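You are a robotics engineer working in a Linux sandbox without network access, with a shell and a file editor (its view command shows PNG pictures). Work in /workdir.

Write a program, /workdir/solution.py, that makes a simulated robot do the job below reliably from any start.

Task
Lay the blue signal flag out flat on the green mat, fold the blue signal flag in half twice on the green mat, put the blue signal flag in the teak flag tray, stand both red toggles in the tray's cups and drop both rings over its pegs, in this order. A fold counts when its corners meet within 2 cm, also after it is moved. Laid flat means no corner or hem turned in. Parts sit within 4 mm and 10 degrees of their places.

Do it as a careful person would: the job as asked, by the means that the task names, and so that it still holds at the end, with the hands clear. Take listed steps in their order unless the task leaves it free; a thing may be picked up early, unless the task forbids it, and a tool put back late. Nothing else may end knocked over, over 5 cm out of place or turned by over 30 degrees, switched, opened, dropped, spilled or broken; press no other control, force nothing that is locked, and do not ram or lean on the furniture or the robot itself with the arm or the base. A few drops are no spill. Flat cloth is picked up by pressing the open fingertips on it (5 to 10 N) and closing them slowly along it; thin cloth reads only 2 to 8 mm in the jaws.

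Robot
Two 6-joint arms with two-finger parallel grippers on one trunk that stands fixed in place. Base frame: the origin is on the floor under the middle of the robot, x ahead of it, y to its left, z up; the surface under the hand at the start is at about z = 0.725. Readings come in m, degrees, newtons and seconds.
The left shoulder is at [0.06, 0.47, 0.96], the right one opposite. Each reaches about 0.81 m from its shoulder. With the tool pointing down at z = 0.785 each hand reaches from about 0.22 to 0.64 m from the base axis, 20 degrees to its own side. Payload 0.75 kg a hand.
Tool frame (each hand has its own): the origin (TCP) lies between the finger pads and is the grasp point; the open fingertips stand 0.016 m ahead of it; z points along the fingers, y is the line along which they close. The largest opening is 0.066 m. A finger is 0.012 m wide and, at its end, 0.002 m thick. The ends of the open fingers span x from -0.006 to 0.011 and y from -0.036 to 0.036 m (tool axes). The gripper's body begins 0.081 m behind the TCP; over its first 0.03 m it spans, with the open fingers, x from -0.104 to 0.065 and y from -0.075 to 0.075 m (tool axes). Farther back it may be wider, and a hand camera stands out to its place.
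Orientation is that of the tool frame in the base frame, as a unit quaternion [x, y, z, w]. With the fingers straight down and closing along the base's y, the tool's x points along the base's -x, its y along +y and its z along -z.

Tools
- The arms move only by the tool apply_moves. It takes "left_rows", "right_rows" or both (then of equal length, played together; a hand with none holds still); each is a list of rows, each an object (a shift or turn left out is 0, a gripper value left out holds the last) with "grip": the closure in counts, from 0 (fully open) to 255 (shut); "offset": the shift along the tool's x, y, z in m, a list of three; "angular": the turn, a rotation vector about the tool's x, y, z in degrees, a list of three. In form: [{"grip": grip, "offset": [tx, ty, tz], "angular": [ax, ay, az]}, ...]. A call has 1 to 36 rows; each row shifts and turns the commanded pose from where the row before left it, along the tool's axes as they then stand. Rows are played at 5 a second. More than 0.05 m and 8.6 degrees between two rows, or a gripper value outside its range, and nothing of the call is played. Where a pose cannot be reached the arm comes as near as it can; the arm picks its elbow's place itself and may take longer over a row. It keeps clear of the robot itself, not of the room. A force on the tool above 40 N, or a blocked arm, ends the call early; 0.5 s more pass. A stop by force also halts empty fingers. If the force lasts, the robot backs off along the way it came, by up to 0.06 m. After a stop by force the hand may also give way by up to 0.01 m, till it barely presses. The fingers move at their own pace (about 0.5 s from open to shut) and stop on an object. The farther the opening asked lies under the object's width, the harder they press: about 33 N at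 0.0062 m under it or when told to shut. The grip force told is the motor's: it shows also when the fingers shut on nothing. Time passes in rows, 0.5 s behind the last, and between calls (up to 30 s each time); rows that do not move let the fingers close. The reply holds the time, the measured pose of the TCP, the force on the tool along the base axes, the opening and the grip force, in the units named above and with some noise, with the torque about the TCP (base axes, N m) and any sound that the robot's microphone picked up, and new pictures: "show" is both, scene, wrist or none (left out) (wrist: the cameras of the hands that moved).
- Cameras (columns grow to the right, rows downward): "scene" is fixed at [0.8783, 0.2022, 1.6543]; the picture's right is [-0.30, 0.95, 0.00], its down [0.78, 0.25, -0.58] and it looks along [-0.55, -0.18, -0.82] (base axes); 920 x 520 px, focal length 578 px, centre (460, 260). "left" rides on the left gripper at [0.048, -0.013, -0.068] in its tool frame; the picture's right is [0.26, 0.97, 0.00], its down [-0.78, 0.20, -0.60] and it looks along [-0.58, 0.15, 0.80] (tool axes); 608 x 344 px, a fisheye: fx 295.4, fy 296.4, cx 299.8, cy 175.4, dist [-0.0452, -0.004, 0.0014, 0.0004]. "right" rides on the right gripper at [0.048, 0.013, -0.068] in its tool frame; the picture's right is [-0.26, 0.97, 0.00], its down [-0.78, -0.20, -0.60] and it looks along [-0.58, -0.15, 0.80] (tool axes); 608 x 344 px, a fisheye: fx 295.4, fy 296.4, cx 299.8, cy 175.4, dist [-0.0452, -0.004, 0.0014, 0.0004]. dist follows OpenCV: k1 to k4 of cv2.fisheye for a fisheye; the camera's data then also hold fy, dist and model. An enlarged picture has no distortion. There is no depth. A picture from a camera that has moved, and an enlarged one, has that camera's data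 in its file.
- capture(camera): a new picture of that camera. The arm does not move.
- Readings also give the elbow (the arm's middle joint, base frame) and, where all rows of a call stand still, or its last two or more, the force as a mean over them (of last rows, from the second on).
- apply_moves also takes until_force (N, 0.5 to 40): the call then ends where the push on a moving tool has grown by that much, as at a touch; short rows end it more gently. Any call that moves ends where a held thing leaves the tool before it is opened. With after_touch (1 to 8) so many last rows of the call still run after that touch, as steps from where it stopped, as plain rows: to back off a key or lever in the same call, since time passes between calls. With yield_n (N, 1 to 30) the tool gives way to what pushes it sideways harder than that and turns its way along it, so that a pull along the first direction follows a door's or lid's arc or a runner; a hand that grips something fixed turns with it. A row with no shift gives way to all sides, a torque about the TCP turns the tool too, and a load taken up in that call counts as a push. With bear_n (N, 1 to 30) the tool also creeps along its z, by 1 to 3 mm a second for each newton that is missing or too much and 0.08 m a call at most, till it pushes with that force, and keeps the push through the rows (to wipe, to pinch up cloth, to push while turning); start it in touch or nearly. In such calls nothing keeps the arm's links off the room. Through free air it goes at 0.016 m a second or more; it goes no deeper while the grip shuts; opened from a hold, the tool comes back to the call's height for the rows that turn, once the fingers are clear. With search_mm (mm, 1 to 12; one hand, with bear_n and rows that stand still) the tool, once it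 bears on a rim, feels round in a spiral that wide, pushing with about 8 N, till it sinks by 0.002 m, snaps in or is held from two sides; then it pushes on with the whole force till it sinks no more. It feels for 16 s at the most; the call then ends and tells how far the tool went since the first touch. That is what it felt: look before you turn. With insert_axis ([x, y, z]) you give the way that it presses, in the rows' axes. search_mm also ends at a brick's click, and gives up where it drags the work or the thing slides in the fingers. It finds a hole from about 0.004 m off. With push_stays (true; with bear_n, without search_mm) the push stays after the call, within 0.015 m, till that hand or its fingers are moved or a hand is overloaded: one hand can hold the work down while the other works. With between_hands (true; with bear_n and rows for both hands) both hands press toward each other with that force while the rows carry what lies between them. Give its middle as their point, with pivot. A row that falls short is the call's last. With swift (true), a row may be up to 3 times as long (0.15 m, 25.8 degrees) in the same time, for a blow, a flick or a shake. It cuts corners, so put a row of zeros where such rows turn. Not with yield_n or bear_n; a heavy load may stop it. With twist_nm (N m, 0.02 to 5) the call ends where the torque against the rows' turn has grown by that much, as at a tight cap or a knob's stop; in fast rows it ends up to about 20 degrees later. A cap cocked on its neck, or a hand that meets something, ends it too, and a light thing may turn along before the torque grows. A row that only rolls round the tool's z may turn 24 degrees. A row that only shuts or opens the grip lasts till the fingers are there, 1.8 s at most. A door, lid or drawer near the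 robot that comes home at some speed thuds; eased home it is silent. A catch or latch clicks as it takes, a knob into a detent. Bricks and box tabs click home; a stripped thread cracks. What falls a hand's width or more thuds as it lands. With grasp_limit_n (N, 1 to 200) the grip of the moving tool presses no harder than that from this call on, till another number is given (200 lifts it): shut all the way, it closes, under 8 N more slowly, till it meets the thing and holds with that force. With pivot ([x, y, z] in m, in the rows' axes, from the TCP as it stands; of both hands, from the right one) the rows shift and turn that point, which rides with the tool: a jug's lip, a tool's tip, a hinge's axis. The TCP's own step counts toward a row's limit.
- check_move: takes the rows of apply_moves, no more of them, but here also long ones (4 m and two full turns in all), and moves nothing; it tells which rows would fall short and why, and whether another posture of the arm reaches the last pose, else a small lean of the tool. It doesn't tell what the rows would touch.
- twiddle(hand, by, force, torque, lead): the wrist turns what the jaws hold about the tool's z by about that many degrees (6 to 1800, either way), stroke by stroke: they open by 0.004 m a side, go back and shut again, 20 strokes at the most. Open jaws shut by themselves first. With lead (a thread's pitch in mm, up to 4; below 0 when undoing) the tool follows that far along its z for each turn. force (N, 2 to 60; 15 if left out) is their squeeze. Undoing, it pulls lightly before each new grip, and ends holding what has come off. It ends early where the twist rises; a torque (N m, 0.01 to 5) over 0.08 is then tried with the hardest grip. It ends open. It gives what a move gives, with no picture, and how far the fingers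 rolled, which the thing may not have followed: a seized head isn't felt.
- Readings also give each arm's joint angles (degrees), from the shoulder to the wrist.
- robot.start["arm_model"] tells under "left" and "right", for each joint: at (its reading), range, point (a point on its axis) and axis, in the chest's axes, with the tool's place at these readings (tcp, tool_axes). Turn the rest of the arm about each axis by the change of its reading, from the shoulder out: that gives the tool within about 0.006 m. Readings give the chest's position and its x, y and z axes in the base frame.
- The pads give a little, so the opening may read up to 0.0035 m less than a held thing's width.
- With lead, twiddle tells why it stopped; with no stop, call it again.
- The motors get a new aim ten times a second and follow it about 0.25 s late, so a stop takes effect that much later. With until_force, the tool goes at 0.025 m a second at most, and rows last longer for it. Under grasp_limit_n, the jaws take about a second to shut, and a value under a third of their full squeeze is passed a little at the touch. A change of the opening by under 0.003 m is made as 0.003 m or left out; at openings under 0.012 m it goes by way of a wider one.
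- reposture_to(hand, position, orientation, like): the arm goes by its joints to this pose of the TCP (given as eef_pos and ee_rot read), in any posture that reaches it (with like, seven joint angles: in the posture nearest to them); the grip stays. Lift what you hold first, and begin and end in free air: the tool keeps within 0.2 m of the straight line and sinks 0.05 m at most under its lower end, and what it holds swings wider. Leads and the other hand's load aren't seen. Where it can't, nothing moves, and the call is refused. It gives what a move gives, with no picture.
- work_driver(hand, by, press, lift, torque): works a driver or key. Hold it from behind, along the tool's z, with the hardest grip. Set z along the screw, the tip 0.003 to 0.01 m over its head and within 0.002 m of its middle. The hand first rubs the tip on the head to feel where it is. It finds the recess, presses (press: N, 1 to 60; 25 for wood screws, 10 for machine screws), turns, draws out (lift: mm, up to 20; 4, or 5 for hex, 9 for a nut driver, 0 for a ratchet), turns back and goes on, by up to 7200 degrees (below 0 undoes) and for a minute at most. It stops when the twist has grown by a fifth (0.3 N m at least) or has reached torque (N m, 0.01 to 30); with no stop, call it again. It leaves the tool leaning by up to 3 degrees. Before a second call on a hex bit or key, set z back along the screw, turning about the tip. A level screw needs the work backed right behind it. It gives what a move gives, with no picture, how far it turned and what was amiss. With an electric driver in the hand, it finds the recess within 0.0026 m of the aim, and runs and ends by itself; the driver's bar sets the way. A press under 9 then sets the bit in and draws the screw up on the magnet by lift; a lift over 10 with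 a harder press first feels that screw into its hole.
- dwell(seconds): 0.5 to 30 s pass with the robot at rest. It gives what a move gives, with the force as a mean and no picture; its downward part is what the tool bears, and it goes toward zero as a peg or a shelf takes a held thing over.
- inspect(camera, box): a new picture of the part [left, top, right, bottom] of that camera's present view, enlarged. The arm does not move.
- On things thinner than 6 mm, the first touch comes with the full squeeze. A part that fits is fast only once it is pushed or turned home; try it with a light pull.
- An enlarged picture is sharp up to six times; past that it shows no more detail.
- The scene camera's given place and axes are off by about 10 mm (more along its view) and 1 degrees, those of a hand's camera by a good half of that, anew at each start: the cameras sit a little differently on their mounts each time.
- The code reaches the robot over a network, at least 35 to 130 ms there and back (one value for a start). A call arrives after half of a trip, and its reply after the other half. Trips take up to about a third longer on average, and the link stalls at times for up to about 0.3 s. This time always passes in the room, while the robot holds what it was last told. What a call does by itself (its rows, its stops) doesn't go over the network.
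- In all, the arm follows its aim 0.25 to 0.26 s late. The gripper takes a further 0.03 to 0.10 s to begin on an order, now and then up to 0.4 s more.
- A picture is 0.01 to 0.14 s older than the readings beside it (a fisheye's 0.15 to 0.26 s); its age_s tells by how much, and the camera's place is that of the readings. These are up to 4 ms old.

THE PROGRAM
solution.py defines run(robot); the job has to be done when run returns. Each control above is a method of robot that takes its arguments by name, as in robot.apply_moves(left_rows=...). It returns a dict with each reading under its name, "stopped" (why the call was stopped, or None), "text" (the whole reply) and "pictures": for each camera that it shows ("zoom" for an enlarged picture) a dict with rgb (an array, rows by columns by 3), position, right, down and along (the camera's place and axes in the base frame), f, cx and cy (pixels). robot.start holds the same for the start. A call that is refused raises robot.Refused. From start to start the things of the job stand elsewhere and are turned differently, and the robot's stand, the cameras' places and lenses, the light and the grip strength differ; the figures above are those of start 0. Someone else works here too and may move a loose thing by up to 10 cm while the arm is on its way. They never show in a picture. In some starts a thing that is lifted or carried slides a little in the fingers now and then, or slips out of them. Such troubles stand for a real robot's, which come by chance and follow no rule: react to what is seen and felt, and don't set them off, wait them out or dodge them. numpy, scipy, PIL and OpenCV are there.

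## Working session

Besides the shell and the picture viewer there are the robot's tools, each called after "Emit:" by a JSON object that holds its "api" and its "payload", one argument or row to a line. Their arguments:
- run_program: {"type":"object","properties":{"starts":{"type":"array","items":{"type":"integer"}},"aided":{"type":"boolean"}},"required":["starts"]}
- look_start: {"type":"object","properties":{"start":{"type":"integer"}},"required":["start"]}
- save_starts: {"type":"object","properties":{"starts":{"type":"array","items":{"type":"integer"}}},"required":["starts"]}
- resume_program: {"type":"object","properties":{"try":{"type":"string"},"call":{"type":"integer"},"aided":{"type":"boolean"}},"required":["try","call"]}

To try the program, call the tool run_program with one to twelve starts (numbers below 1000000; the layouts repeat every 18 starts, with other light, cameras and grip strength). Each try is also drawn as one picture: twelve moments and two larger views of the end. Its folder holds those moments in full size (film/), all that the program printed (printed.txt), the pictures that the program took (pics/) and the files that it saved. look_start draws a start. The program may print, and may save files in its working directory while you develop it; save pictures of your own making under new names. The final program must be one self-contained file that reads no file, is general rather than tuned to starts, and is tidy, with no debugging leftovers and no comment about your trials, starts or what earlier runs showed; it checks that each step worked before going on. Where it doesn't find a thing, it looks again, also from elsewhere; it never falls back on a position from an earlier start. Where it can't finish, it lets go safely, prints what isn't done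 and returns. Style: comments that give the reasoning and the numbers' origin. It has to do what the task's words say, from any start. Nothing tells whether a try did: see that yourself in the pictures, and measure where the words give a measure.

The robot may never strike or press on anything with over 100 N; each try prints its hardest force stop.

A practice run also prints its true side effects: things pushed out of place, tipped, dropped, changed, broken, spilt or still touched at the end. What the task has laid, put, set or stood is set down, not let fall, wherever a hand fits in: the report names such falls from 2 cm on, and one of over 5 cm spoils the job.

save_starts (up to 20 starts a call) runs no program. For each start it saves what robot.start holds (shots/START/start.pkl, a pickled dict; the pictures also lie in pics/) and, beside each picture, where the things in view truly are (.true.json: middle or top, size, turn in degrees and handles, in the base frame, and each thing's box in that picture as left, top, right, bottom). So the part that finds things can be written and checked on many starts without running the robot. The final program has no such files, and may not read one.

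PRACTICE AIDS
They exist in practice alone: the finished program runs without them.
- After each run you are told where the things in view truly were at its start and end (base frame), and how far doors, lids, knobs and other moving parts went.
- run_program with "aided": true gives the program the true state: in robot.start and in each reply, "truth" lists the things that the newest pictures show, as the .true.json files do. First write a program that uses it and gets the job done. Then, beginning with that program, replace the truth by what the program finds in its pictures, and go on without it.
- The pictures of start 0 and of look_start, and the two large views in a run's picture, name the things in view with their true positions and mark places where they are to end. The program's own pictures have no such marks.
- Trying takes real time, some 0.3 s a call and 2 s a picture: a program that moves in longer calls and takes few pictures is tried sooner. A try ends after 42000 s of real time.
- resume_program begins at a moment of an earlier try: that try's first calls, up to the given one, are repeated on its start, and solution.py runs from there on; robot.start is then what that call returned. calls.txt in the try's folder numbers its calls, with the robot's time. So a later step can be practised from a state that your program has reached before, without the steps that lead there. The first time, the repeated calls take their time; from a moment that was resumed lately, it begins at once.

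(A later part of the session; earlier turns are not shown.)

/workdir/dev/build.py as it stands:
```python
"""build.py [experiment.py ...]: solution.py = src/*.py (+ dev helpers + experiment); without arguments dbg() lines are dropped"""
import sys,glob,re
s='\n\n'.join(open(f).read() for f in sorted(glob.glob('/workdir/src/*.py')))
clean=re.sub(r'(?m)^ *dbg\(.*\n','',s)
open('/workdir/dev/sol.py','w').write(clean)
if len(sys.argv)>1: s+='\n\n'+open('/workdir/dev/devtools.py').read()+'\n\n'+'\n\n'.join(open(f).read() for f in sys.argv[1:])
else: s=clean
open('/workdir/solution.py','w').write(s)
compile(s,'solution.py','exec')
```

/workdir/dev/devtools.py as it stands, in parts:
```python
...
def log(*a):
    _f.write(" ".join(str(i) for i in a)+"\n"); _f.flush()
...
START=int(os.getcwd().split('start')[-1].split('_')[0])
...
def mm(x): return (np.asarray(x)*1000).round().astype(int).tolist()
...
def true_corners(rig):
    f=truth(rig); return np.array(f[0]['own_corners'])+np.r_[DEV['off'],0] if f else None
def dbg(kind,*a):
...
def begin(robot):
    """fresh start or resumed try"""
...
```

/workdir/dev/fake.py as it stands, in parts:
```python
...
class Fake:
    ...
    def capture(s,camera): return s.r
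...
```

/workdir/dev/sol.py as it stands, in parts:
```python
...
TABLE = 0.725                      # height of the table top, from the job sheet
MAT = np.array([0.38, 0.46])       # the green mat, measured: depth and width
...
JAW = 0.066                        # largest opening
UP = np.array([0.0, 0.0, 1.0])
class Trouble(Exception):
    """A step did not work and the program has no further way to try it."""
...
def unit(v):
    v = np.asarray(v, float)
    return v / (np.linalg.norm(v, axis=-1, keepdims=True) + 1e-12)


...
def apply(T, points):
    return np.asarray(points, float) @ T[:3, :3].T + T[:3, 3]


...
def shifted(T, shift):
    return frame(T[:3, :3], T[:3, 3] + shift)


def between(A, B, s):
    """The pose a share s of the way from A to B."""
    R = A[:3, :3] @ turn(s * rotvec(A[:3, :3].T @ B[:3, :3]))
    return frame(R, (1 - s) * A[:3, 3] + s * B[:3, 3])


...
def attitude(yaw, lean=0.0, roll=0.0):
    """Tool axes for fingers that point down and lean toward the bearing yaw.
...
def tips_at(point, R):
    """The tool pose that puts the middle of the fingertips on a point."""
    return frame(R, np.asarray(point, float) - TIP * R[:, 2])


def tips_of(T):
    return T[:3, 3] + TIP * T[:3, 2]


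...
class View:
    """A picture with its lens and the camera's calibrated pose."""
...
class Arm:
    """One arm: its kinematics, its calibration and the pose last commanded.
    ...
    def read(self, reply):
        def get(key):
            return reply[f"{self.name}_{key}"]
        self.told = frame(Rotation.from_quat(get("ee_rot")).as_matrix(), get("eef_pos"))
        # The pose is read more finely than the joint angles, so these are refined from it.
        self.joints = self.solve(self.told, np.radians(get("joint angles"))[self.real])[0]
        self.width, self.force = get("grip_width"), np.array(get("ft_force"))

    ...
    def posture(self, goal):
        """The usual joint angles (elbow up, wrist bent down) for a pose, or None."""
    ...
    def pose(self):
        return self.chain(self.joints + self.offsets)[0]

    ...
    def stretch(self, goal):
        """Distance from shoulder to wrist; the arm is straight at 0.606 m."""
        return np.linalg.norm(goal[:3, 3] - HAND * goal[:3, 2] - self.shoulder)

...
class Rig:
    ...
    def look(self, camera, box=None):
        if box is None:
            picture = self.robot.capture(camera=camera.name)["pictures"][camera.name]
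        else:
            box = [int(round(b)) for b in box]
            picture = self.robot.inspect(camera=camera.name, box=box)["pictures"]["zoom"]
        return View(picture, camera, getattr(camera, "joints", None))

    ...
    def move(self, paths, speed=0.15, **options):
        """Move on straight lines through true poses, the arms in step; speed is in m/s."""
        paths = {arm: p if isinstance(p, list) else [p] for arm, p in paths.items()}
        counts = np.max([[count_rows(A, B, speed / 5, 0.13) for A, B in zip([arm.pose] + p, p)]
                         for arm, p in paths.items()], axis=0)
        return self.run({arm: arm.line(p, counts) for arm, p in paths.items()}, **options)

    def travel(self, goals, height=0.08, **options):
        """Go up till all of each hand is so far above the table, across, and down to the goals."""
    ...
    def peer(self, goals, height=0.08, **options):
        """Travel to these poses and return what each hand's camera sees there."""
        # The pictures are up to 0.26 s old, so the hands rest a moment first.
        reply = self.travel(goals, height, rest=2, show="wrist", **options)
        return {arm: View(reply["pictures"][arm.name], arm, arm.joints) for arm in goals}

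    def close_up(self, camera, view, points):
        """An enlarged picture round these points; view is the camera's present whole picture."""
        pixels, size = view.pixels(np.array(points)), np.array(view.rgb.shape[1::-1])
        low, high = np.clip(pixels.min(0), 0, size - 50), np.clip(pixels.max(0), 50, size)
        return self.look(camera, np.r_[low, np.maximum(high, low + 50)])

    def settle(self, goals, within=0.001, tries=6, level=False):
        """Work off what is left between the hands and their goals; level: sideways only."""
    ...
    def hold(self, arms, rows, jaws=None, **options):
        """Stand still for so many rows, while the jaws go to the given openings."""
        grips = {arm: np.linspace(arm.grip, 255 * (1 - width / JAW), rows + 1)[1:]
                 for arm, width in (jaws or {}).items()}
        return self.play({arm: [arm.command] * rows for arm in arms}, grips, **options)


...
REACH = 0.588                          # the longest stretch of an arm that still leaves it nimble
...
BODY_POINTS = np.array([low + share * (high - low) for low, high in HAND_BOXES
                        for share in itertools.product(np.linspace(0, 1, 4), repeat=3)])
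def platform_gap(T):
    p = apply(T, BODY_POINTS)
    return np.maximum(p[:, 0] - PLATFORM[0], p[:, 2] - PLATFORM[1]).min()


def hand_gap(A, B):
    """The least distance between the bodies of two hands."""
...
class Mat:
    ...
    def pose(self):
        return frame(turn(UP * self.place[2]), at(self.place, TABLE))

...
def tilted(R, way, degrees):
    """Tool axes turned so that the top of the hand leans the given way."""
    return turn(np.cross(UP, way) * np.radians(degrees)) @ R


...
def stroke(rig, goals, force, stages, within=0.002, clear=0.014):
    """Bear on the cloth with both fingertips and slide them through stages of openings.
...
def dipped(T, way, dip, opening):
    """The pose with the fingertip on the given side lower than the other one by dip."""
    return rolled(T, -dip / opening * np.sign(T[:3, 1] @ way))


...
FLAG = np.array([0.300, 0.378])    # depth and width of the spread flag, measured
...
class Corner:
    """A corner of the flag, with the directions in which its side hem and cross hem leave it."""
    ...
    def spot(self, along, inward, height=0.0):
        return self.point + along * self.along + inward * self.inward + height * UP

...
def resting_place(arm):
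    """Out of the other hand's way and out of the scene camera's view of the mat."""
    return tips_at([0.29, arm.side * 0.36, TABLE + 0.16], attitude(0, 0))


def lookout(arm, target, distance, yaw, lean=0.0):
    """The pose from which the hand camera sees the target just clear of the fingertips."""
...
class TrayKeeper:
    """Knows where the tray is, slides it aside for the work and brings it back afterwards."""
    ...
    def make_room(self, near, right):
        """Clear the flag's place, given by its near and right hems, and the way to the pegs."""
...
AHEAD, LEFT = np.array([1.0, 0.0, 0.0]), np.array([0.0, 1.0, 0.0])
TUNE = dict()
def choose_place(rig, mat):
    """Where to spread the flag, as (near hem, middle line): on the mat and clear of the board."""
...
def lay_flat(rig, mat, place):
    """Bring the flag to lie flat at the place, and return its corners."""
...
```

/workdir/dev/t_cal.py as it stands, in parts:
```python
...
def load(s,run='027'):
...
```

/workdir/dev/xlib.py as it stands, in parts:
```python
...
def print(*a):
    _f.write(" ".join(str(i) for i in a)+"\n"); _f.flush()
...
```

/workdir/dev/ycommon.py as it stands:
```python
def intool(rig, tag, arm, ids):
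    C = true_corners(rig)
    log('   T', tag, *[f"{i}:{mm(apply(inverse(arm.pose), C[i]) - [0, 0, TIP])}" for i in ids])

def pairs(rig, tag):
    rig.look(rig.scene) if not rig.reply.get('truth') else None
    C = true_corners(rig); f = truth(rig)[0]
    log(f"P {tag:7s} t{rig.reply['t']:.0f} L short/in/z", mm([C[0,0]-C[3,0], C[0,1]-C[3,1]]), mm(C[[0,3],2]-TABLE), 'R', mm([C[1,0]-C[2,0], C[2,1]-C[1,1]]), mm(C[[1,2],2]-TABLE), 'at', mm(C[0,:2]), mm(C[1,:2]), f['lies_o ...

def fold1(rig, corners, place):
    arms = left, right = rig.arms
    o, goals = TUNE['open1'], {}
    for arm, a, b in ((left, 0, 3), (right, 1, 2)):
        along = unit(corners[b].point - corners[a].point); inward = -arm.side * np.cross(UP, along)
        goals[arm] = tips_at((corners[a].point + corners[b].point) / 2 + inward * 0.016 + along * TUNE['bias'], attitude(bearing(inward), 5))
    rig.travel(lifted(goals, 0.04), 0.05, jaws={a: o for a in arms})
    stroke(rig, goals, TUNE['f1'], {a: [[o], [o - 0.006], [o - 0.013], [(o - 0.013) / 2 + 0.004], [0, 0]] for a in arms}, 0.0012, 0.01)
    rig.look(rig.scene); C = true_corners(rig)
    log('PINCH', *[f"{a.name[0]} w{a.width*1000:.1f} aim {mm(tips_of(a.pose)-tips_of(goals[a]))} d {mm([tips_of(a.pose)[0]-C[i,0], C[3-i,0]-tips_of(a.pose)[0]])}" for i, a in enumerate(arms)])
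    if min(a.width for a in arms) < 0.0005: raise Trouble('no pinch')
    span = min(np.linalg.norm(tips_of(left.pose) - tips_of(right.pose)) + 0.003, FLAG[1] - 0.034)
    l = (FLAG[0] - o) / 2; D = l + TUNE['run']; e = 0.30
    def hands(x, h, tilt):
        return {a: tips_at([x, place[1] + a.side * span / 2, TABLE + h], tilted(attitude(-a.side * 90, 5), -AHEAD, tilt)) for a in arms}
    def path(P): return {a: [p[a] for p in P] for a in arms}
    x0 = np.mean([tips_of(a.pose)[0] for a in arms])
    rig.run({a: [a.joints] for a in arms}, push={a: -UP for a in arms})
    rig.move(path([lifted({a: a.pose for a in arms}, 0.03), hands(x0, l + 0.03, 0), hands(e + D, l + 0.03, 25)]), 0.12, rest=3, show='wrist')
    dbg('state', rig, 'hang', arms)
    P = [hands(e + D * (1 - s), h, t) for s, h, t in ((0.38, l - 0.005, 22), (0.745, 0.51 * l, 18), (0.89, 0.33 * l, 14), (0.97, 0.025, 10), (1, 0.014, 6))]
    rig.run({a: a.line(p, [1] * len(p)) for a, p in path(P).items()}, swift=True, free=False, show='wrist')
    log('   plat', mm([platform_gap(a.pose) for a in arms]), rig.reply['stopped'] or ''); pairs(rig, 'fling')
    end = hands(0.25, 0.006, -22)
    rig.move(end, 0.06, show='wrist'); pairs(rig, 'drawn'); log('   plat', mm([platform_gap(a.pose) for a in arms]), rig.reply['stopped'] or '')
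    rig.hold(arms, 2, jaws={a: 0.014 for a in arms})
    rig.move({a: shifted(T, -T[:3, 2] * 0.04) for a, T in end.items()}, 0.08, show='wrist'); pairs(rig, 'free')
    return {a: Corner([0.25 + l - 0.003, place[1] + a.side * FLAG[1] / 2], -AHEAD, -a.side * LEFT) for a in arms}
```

```bash
cd /workdir; cp dev/y4.py dev/y4_old.py; python3 - <<'E'
s=open('dev/ycommon.py').read()
s=s.replace("def fold1(rig, corners, place):","def fold1(rig, corners, place, final):").replace("e = 0.30\n","e = final + 0.04\n").replace("end = hands(0.25, 0.006, -22)","end = hands(final, 0.006, -22)").replace("Corner([0.25 + l - 0.003","Corner([final + l - 0.011")
open('dev/ycommon.py','w').write(s)
E
cat > dev/y5.py <<'E'
def rel(rig, tag, arm, ids):
    C = true_corners(rig)
    log('   R', tag, f"t{rig.reply['t']:.0f} w{arm.width*1000:.1f}", mm(tips_of(arm.pose) - UP * TABLE), *[f"{i}:{mm(C[i] - tips_of(arm.pose))}" for i in ids], rig.reply['stopped'] or '')

def within_reach(arm, pose, values):
    for v in values:
        if arm.stretch(pose(v)) < REACH - 0.004: break
    return v

def scoop(rig, arm, T, way, force, opening=0.064):
    """pin finger (on the side `way`) stays; T is the pose with open jaws"""
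    stroke(rig, {arm: T}, force, {arm: [[opening]]}, 0.002, 0.03)
    dbg('arm', rig, 'down', arm, mm(tips_of(arm.pose) - tips_of(T)))
    start = tips_of(arm.pose)
    E = tips_at(start + way * (opening - 0.004) / 2, T[:3, :3])
    rig.move({arm: E}, 0.016, push={arm: force * (TUNE['ff'] * way - UP)}, jaws={arm: 0}, rest=2, show='wrist')
    dbg('arm', rig, 'scooped', arm, mm(tips_of(arm.pose) - tips_of(E)))

def grip2(rig):
    left, right = rig.arms
    rig.look(rig.scene); C = true_corners(rig)
    c = Corner((C[1] + C[2]) / 2, -AHEAD, LEFT); inset = TUNE['inset']
    def lpose(s, h, lean, d=0.0): return tips_at(c.spot(s, inset + d, h), attitude(-90, lean))
    lean = within_reach(left, lambda l: lpose(0.02, 0.11, l, 0.015), range(20, 50, 2))
    low = within_reach(left, lambda l: lpose(0.09, 0, l), range(20, 50, 2)); lean = max(lean, low); log('   lean', low, lean)
    T = dipped(lpose(0.145 - 0.024, 0, lean), -AHEAD, 0.0007, 0.064)
    rig.travel({right: lookout(right, c.spot(0.06, 0.03, 0.03), 0.3, 90, 35)}, 0.06, jaws={right: JAW})
    rig.travel({left: shifted(T, UP * 0.06)}, 0.05, jaws={left: 0.064})
    log('   gap', mm(hand_gap(left.pose, right.pose)), mm(platform_gap(T)))
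    scoop(rig, left, T, AHEAD, TUNE['force']); pairs(rig, 'scooped'); dbg('wrist', rig, 'scooped', right)
    rig.run({left: [left.joints]}, push={left: -UP})
    top = TUNE['top']
    rig.move({left: [lpose(0.085, 0.035, lean), lpose(0.06, 0.07, lean, 0.007), lpose(TUNE['slant'], top, lean, 0.015)]}, 0.08, rest=3, show='wrist')
    rel(rig, 'hang', left, (1, 2)); dbg('wrist', rig, 'hang', right)
    C = true_corners(rig); foot = (C[1] + C[2]) / 2
    up = unit(tips_of(left.pose) - LEFT * (inset - 0.005) - foot)
    R = attitude(-90 + TUNE['psi'], -TUNE['lam'])
    G = tips_at(foot + up * TUNE['along'] + LEFT * 0.018, R)
    B = shifted(G, -LEFT * 0.045 + UP * 0.012)
    log('   gap', mm(hand_gap(left.pose, G)), 'low', mm(apply(G, BODY_POINTS)[:, 2].min() - TABLE))
    rig.travel({right: shifted(B, -LEFT * 0.05 + UP * 0.03)}, 0.06)
    rig.move({right: B}, 0.1, rest=2); dbg('wrist', rig, 'before', right)
    rig.move({right: G}, 0.05, rest=1, show='wrist'); intool(rig, 'in', right, (1, 2)); dbg('wrist', rig, 'in', right)
    rig.hold([right], 5, jaws={right: 0}); rig.hold([right], 1, show='wrist'); intool(rig, f'shut w{right.width*1000:.1f}', right, (1, 2)); dbg('wrist', rig, 'shut', right)
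    g = tips_of(right.pose); r = np.linalg.norm((tips_of(left.pose) - g) * [1, 0, 1])
    L = tips_at([g[0] - r * 0.8, tips_of(left.pose)[1], g[2] + r * 0.5], left.pose[:3, :3])
    rig.move({left: L}, 0.06); rig.hold([left], 2, jaws={left: 0.04})
    rig.move({left: shifted(L, -L[:3, 2] * 0.06 + LEFT * 0.05 + UP * 0.02)}, 0.12, show='wrist'); intool(rig, 'alone', right, (1, 2)); pairs(rig, 'alone')
    if right.width < 0.0005: raise Trouble('no grip')

def fold2(rig, mat, place):
    left, right = rig.arms
    half, radius = FLAG[1] / 2 - 0.012, 0.160
    meet = max(mat.place[1] - 0.02, 0.0)
    start = tips_of(right.pose); lean = TUNE['lean2']
    def hand(x, y, height, tilt):
        return tips_at([x, y, TABLE + height], tilted(attitude(0, lean), LEFT, tilt))
    def find():
        C = true_corners(rig); return Corner((C[0] + C[3]) / 2, -AHEAD, -LEFT), np.clip(((C[1] + C[2]) / 2 - tips_of(right.pose))[0], 0.015, 0.06)
    end, off = find(); x = end.point[0] - TUNE['along']
    rig.travel({left: resting_place(left)}, 0.1, jaws={left: JAW})
    drawn = meet - 0.255
    first = between(right.pose, hand(x, start[1], 0.14, -25), 0.6)
    rig.move({right: [first, hand(x, (start[1] + drawn) / 2, radius + 0.015, -10), hand(x + 0.005, drawn, radius + 0.015, -5)]}, 0.1, show='wrist')
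    dbg('state', rig, '2drag', [right]); intool(rig, 'drag', right, (1, 2)); end, off = find(); dbg('wrist', rig, 'drag', right)
    tilt = within_reach(right, lambda t: hand(end.point[0] - off + 0.005, end.point[1], 0.012, t), range(20, -30, -2))
    log('   tilt', tilt)
    def arc(degrees):
        angle = np.radians(degrees); reach = radius * (1 - 0.1 * np.sin(2 * angle))
        return hand(end.point[0] - off, end.point[1] - half + reach * np.sin(angle), reach * np.cos(angle) + 0.012, tilt * min(1, degrees / 50))
    rig.travel({left: lookout(left, end.spot(0.01, 0.02), 0.31, -90, 48)}, jaws={left: JAW})
    for stations in ((0, 25), (50, 72)):
        reply = rig.move({right: [arc(d) for d in stations]}, 0.1, rest=1, show="wrist")
        rel(rig, 'arc', right, (1, 2)); end, off = find()
    def see(tag):
        v = View(rig.robot.capture(camera='left')['pictures']['left'], left, left.joints) if 'lv' not in DEV else DEV['lv']; DEV['lv'] = v
        box = [end.spot(s, d, h) for s in (-.03, .12) for d in (-.03, .07) for h in (0, 0.04)]
        dbg('keep', rig, tag, rig.close_up(left, v, box)); dbg('state', rig, tag, [right])
    see('2at72'); dbg('wrist', rig, 'at72', right)
    for h in (0.025, TUNE['h2']):
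        goal = {right: hand(end.point[0] - off, end.point[1] - TUNE['short'], h, tilt)}
        reply = rig.move(goal, 0.05, rest=1, show='wrist'); rel(rig, 'low', right, (1, 2)); end, off = find()
    goal = {right: hand(end.point[0] - off, end.point[1] - TUNE['short'], h, tilt)}
    rig.settle(goal, 0.0015, 2); log('   gap', mm(hand_gap(left.pose, right.pose)), mm(platform_gap(right.pose))); rig.hold([right], 1, show='wrist'); see('2laid')
    T = shifted(goal[right], LEFT * 0.006)
    rig.move({right: T}, 0.04, jaws={right: 0.014}, rest=1, show='wrist'); see('2open')
    T = tips_at(tips_of(T) + LEFT * 0.03, tilted(attitude(0, lean), LEFT, tilt - 14))
    rig.move({right: [T, shifted(T, UP * 0.05 - LEFT * 0.01), shifted(T, UP * 0.07 - LEFT * 0.08)]}, 0.06, show='wrist'); see('FOLD2')
    rig.travel({left: resting_place(left)})
    v = rig.peer({right: lookout(right, end.spot(0.05, 0.07), 0.24, 90, 0)}, 0.06, jaws={right: JAW})[right]
    dbg('keep', rig, 'PAT', rig.close_up(right, v, [end.spot(s, d) for s in (-.03, .17) for d in (-.03, .2)]))

@guarded
def run(robot):
    rig,mat=begin(robot); k=ORDER.index(START)
    TUNE.update(open1=0.044,f1=9.0,bias=0.004,run=0.1,inset=[0.04,0.06][k%2],top=[0.09,0.108][k//2%2],slant=[0.03,0.015][k//2%2],psi=[0,15,25][k%3],lam=48,along=[0.045,0.035][k//2%2],
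                force=[6.0,9.0][k//6],ff=[0.0,0.2][k//4%2],lean2=[30,20][k//6],h2=0.012,short=0.014)
    log('mode',*[f'{a}={b}' for a,b in TUNE.items()][4:])
    place=choose_place(rig,mat); log('place',place,mat.place)
    if rig.reply['t']<1:
        keeper=TrayKeeper(rig)
        rig.travel({arm: resting_place(arm) for arm in rig.arms})
        place=choose_place(rig,mat)
        keeper.find(); keeper.make_room(0.32,place[1]-FLAG[1]/2-0.012)
        corners=lay_flat(rig,mat,place)
        ends=fold1(rig,corners,place,max(0.29,mat.place[0]-MAT[0]/2+0.045))
    pairs(rig,'FOLD1')
    grip2(rig)
    fold2(rig,mat,place)
ORDER=[216,217,218,219,220,221,222,223,224,228,230,232]
E
python3 dev/build.py dev/ycommon.py dev/y5.py; python3 dev/lint.py
cat > /tmp/k3.py <<'E'
import sys,pickle; sys.path.insert(0,'/workdir/dev')
from sol import *
np.set_printoptions(suppress=True,precision=0,linewidth=200)
st=pickle.load(open('/workdir/shots/0/start.pkl','rb')); R=Arm('right',st); L=Arm('left',st)
def sh(tag,a,T):
    q=a.posture(T); print('  ',tag,None if q is None else np.degrees(q),'str',round(a.stretch(T),3),'low',round((apply(T,BODY_POINTS)[:,2].min()-TABLE)*1000),'plat',round(platform_gap(T)*1000))
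for cx,cy in ((0.405,-0.205),(0.435,-0.253),(0.405,-0.115)):
    c=Corner([cx,cy],-AHEAD,LEFT); print(cx,cy)
    def lp(s,h,l,d=0): return tips_at(c.spot(s,0.05+d,h),attitude(-90,l))
    l=[l for l in range(20,60,2) if L.stretch(lp(0.02,0.11,l,0.015))<REACH-.004 and L.stretch(lp(0.09,0,l))<REACH-.004][0]; print(' lean',l)
    sh('scoop',L,lp(0.121,0,l)); H=lp(0.02,0.1,l,0.015); sh('hang',L,H)
    W=lookout(R,c.spot(0.06,0.03,0.03),0.3,90,35); sh('watch',R,W); print('   gaps',hand_gap(W,H),hand_gap(W,lp(0.121,0.06,l)))
    for psi in (0,25):
        G=tips_at(c.spot(0.005,0.035,0.045),attitude(-90+psi,-48)); sh('grip',R,G); print('   gap',hand_gap(G,H),hand_gap(G,lp(0.05,0.07,l,0.015)))
for y in (0,0.085):
    for lean in (20,30):
        for t in (15,0,-10): sh(f'land {y} {lean} {t}',R,tips_at([0.37,y-0.014,TABLE+0.012],tilted(attitude(0,lean),LEFT,t)))
E
python3 /tmp/k3.py
```

```text
0.405 -0.205
 lean 38
   scoop [ 66.  60.  63.  36.  26. -53.] str 0.544 low 26 plat 28
   hang [ 56.  58.  46.  28.  47. -49.] str 0.578 low 126 plat 129
   watch [   5.   -5.  135.   44.   56. -112.] str 0.286 low 201 plat 116
   gaps 0.15446928282413055 0.16379411121040527
   grip [ 22.  34. 116.  83.  44.  42.] str 0.37 low 37 plat 144
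   gap 0.09117144037473934 0.077733132909678
   grip [21. 42. 98. 58. 61. 47.] str 0.439 low 37 plat 171
   gap 0.08083048832853179 0.0703239675706073
0.435 -0.253Traceback (most recent call last):
  File "/tmp/k3.py", line 10, in <module>
    l=[l for l in range(20,60,2) if L.stretch(lp(0.02,0.11,l,0.015))<REACH-.004 and L.stretch(lp(0.09,0,l))<REACH-.004][0]; print(' lean',l)
      ~~~~~~~~~~~~~~~~~~~~~~~~~~~~~~~~~~~~~~~~~~~~~~~~~~~~~~~~~~~~~~~~~~~~~~~~~~~~~~~~~~~~~~~~~~~~~~~~~~~~~~~~~~~~~~~~~^^^
IndexError: list index out of range
```

```bash
cd /workdir; ls; wc -l src/*.py dev/ycommon.py dev/y5.py dev/devtools.py; cat dev/ycommon.py dev/y5.py
```

```text
dev
pics
runs
shots
solution.py
src
src_old
src_old2
src_old3
start0
   18 src/00_head.py
  225 src/10_geom.py
  281 src/20_arm.py
   37 src/25_clear.py
  187 src/30_calib.py
  113 src/40_touch.py
  115 src/45_flag_sight.py
   92 src/46_tray_sight.py
   86 src/50_tray.py
  185 src/60_flag.py
   38 dev/ycommon.py
  110 dev/y5.py
   92 dev/devtools.py
 1579 total
def intool(rig, tag, arm, ids):
    C = true_corners(rig)
    log('   T', tag, *[f"{i}:{mm(apply(inverse(arm.pose), C[i]) - [0, 0, TIP])}" for i in ids])

def pairs(rig, tag):
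    rig.look(rig.scene) if not rig.reply.get('truth') else None
    C = true_corners(rig); f = truth(rig)[0]
    log(f"P {tag:7s} t{rig.reply['t']:.0f} L short/in/z", mm([C[0,0]-C[3,0], C[0,1]-C[3,1]]), mm(C[[0,3],2]-TABLE), 'R', mm([C[1,0]-C[2,0], C[2,1]-C[1,1]]), mm(C[[1,2],2]-TABLE), 'at', mm(C[0,:2]), mm(C[1,:2]), f['lies_open'], f['top_z'])

def fold1(rig, corners, place, final):
    arms = left, right = rig.arms
    o, goals = TUNE['open1'], {}
    for arm, a, b in ((left, 0, 3), (right, 1, 2)):
        along = unit(corners[b].point - corners[a].point); inward = -arm.side * np.cross(UP, along)
        goals[arm] = tips_at((corners[a].point + corners[b].point) / 2 + inward * 0.016 + along * TUNE['bias'], attitude(bearing(inward), 5))
    rig.travel(lifted(goals, 0.04), 0.05, jaws={a: o for a in arms})
    stroke(rig, goals, TUNE['f1'], {a: [[o], [o - 0.006], [o - 0.013], [(o - 0.013) / 2 + 0.004], [0, 0]] for a in arms}, 0.0012, 0.01)
    rig.look(rig.scene); C = true_corners(rig)
    log('PINCH', *[f"{a.name[0]} w{a.width*1000:.1f} aim {mm(tips_of(a.pose)-tips_of(goals[a]))} d {mm([tips_of(a.pose)[0]-C[i,0], C[3-i,0]-tips_of(a.pose)[0]])}" for i, a in enumerate(arms)])
    if min(a.width for a in arms) < 0.0005: raise Trouble('no pinch')
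    span = min(np.linalg.norm(tips_of(left.pose) - tips_of(right.pose)) + 0.003, FLAG[1] - 0.034)
    l = (FLAG[0] - o) / 2; D = l + TUNE['run']; e = final + 0.04
    def hands(x, h, tilt):
        return {a: tips_at([x, place[1] + a.side * span / 2, TABLE + h], tilted(attitude(-a.side * 90, 5), -AHEAD, tilt)) for a in arms}
    def path(P): return {a: [p[a] for p in P] for a in arms}
    x0 = np.mean([tips_of(a.pose)[0] for a in arms])
    rig.run({a: [a.joints] for a in arms}, push={a: -UP for a in arms})
    rig.move(path([lifted({a: a.pose for a in arms}, 0.03), hands(x0, l + 0.03, 0), hands(e + D, l + 0.03, 25)]), 0.12, rest=3, show='wrist')
    dbg('state', rig, 'hang', arms)
    P = [hands(e + D * (1 - s), h, t) for s, h, t in ((0.38, l - 0.005, 22), (0.745, 0.51 * l, 18), (0.89, 0.33 * l, 14), (0.97, 0.025, 10), (1, 0.014, 6))]
    rig.run({a: a.line(p, [1] * len(p)) for a, p in path(P).items()}, swift=True, free=False, show='wrist')
    log('   plat', mm([platform_gap(a.pose) for a in arms]), rig.reply['stopped'] or ''); pairs(rig, 'fling')
    end = hands(final, 0.006, -22)
    rig.move(end, 0.06, show='wrist'); pairs(rig, 'drawn'); log('   plat', mm([platform_gap(a.pose) for a in arms]), rig.reply['stopped'] or '')
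    rig.hold(arms, 2, jaws={a: 0.014 for a in arms})
    rig.move({a: shifted(T, -T[:3, 2] * 0.04) for a, T in end.items()}, 0.08, show='wrist'); pairs(rig, 'free')
    return {a: Corner([final + l - 0.011, place[1] + a.side * FLAG[1] / 2], -AHEAD, -a.side * LEFT) for a in arms}

def rel(rig, tag, arm, ids):
    C = true_corners(rig)
    log('   R', tag, f"t{rig.reply['t']:.0f} w{arm.width*1000:.1f}", mm(tips_of(arm.pose) - UP * TABLE), *[f"{i}:{mm(C[i] - tips_of(arm.pose))}" for i in ids], rig.reply['stopped'] or '')

def within_reach(arm, pose, values):
    for v in values:
        if arm.stretch(pose(v)) < REACH - 0.004: break
    return v

def scoop(rig, arm, T, way, force, opening=0.064):
    """pin finger (on the side `way`) stays; T is the pose with open jaws"""
    stroke(rig, {arm: T}, force, {arm: [[opening]]}, 0.002, 0.03)
    dbg('arm', rig, 'down', arm, mm(tips_of(arm.pose) - tips_of(T)))
    start = tips_of(arm.pose)
    E = tips_at(start + way * (opening - 0.004) / 2, T[:3, :3])
    rig.move({arm: E}, 0.016, push={arm: force * (TUNE['ff'] * way - UP)}, jaws={arm: 0}, rest=2, show='wrist')
    dbg('arm', rig, 'scooped', arm, mm(tips_of(arm.pose) - tips_of(E)))

def grip2(rig):
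    left, right = rig.arms
    rig.look(rig.scene); C = true_corners(rig)
    c = Corner((C[1] + C[2]) / 2, -AHEAD, LEFT); inset = TUNE['inset']
    def lpose(s, h, lean, d=0.0): return tips_at(c.spot(s, inset + d, h), attitude(-90, lean))
    lean = within_reach(left, lambda l: lpose(0.02, 0.11, l, 0.015), range(20, 50, 2))
    low = within_reach(left, lambda l: lpose(0.09, 0, l), range(20, 50, 2)); lean = max(lean, low); log('   lean', low, lean)
    T = dipped(lpose(0.145 - 0.024, 0, lean), -AHEAD, 0.0007, 0.064)
    rig.travel({right: lookout(right, c.spot(0.06, 0.03, 0.03), 0.3, 90, 35)}, 0.06, jaws={right: JAW})
    rig.travel({left: shifted(T, UP * 0.06)}, 0.05, jaws={left: 0.064})
    log('   gap', mm(hand_gap(left.pose, right.pose)), mm(platform_gap(T)))
    scoop(rig, left, T, AHEAD, TUNE['force']); pairs(rig, 'scooped'); dbg('wrist', rig, 'scooped', right)
    rig.run({left: [left.joints]}, push={left: -UP})
    top = TUNE['top']
    rig.move({left: [lpose(0.085, 0.035, lean), lpose(0.06, 0.07, lean, 0.007), lpose(TUNE['slant'], top, lean, 0.015)]}, 0.08, rest=3, show='wrist')
    rel(rig, 'hang', left, (1, 2)); dbg('wrist', rig, 'hang', right)
    C = true_corners(rig); foot = (C[1] + C[2]) / 2
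    up = unit(tips_of(left.pose) - LEFT * (inset - 0.005) - foot)
    R = attitude(-90 + TUNE['psi'], -TUNE['lam'])
    G = tips_at(foot + up * TUNE['along'] + LEFT * 0.018, R)
    B = shifted(G, -LEFT * 0.045 + UP * 0.012)
    log('   gap', mm(hand_gap(left.pose, G)), 'low', mm(apply(G, BODY_POINTS)[:, 2].min() - TABLE))
    rig.travel({right: shifted(B, -LEFT * 0.05 + UP * 0.03)}, 0.06)
    rig.move({right: B}, 0.1, rest=2); dbg('wrist', rig, 'before', right)
    rig.move({right: G}, 0.05, rest=1, show='wrist'); intool(rig, 'in', right, (1, 2)); dbg('wrist', rig, 'in', right)
    rig.hold([right], 5, jaws={right: 0}); rig.hold([right], 1, show='wrist'); intool(rig, f'shut w{right.width*1000:.1f}', right, (1, 2)); dbg('wrist', rig, 'shut', right)
    g = tips_of(right.pose); r = np.linalg.norm((tips_of(left.pose) - g) * [1, 0, 1])
    L = tips_at([g[0] - r * 0.8, tips_of(left.pose)[1], g[2] + r * 0.5], left.pose[:3, :3])
    rig.move({left: L}, 0.06); rig.hold([left], 2, jaws={left: 0.04})
    rig.move({left: shifted(L, -L[:3, 2] * 0.06 + LEFT * 0.05 + UP * 0.02)}, 0.12, show='wrist'); intool(rig, 'alone', right, (1, 2)); pairs(rig, 'alone')
    if right.width < 0.0005: raise Trouble('no grip')

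def fold2(rig, mat, place):
    left, right = rig.arms
    half, radius = FLAG[1] / 2 - 0.012, 0.160
    meet = max(mat.place[1] - 0.02, 0.0)
    start = tips_of(right.pose); lean = TUNE['lean2']
    def hand(x, y, height, tilt):
        return tips_at([x, y, TABLE + height], tilted(attitude(0, lean), LEFT, tilt))
    def find():
        C = true_corners(rig); return Corner((C[0] + C[3]) / 2, -AHEAD, -LEFT), np.clip(((C[1] + C[2]) / 2 - tips_of(right.pose))[0], 0.015, 0.06)
    end, off = find(); x = end.point[0] - TUNE['along']
    rig.travel({left: resting_place(left)}, 0.1, jaws={left: JAW})
    drawn = meet - 0.255
    first = between(right.pose, hand(x, start[1], 0.14, -25), 0.6)
    rig.move({right: [first, hand(x, (start[1] + drawn) / 2, radius + 0.015, -10), hand(x + 0.005, drawn, radius + 0.015, -5)]}, 0.1, show='wrist')
    dbg('state', rig, '2drag', [right]); intool(rig, 'drag', right, (1, 2)); end, off = find(); dbg('wrist', rig, 'drag', right)
    tilt = within_reach(right, lambda t: hand(end.point[0] - off + 0.005, end.point[1], 0.012, t), range(20, -30, -2))
    log('   tilt', tilt)
    def arc(degrees):
        angle = np.radians(degrees); reach = radius * (1 - 0.1 * np.sin(2 * angle))
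        return hand(end.point[0] - off, end.point[1] - half + reach * np.sin(angle), reach * np.cos(angle) + 0.012, tilt * min(1, degrees / 50))
    rig.travel({left: lookout(left, end.spot(0.01, 0.02), 0.31, -90, 48)}, jaws={left: JAW})
    for stations in ((0, 25), (50, 72)):
        reply = rig.move({right: [arc(d) for d in stations]}, 0.1, rest=1, show="wrist")
        rel(rig, 'arc', right, (1, 2)); end, off = find()
    def see(tag):
        v = View(rig.robot.capture(camera='left')['pictures']['left'], left, left.joints) if 'lv' not in DEV else DEV['lv']; DEV['lv'] = v
        box = [end.spot(s, d, h) for s in (-.03, .12) for d in (-.03, .07) for h in (0, 0.04)]
        dbg('keep', rig, tag, rig.close_up(left, v, box)); dbg('state', rig, tag, [right])
    see('2at72'); dbg('wrist', rig, 'at72', right)
    for h in (0.025, TUNE['h2']):
        goal = {right: hand(end.point[0] - off, end.point[1] - TUNE['short'], h, tilt)}
        reply = rig.move(goal, 0.05, rest=1, show='wrist'); rel(rig, 'low', right, (1, 2)); end, off = find()
    goal = {right: hand(end.point[0] - off, end.point[1] - TUNE['short'], h, tilt)}
    rig.settle(goal, 0.0015, 2); log('   gap', mm(hand_gap(left.pose, right.pose)), mm(platform_gap(right.pose))); rig.hold([right], 1, show='wrist'); see('2laid')
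    T = shifted(goal[right], LEFT * 0.006)
    rig.move({right: T}, 0.04, jaws={right: 0.014}, rest=1, show='wrist'); see('2open')
    T = tips_at(tips_of(T) + LEFT * 0.03, tilted(attitude(0, lean), LEFT, tilt - 14))
    rig.move({right: [T, shifted(T, UP * 0.05 - LEFT * 0.01), shifted(T, UP * 0.07 - LEFT * 0.08)]}, 0.06, show='wrist'); see('FOLD2')
    rig.travel({left: resting_place(left)})
    v = rig.peer({right: lookout(right, end.spot(0.05, 0.07), 0.24, 90, 0)}, 0.06, jaws={right: JAW})[right]
    dbg('keep', rig, 'PAT', rig.close_up(right, v, [end.spot(s, d) for s in (-.03, .17) for d in (-.03, .2)]))

@guarded
def run(robot):
    rig,mat=begin(robot); k=ORDER.index(START)
    TUNE.update(open1=0.044,f1=9.0,bias=0.004,run=0.1,inset=[0.04,0.06][k%2],top=[0.09,0.108][k//2%2],slant=[0.03,0.015][k//2%2],psi=[0,15,25][k%3],lam=48,along=[0.045,0.035][k//2%2],
                force=[6.0,9.0][k//6],ff=[0.0,0.2][k//4%2],lean2=[30,20][k//6],h2=0.012,short=0.014)
    log('mode',*[f'{a}={b}' for a,b in TUNE.items()][4:])
    place=choose_place(rig,mat); log('place',place,mat.place)
    if rig.reply['t']<1:
        keeper=TrayKeeper(rig)
        rig.travel({arm: resting_place(arm) for arm in rig.arms})
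        place=choose_place(rig,mat)
        keeper.find(); keeper.make_room(0.32,place[1]-FLAG[1]/2-0.012)
        corners=lay_flat(rig,mat,place)
        ends=fold1(rig,corners,place,max(0.29,mat.place[0]-MAT[0]/2+0.045))
    pairs(rig,'FOLD1')
    grip2(rig)
    fold2(rig,mat,place)
ORDER=[216,217,218,219,220,221,222,223,224,228,230,232]
```

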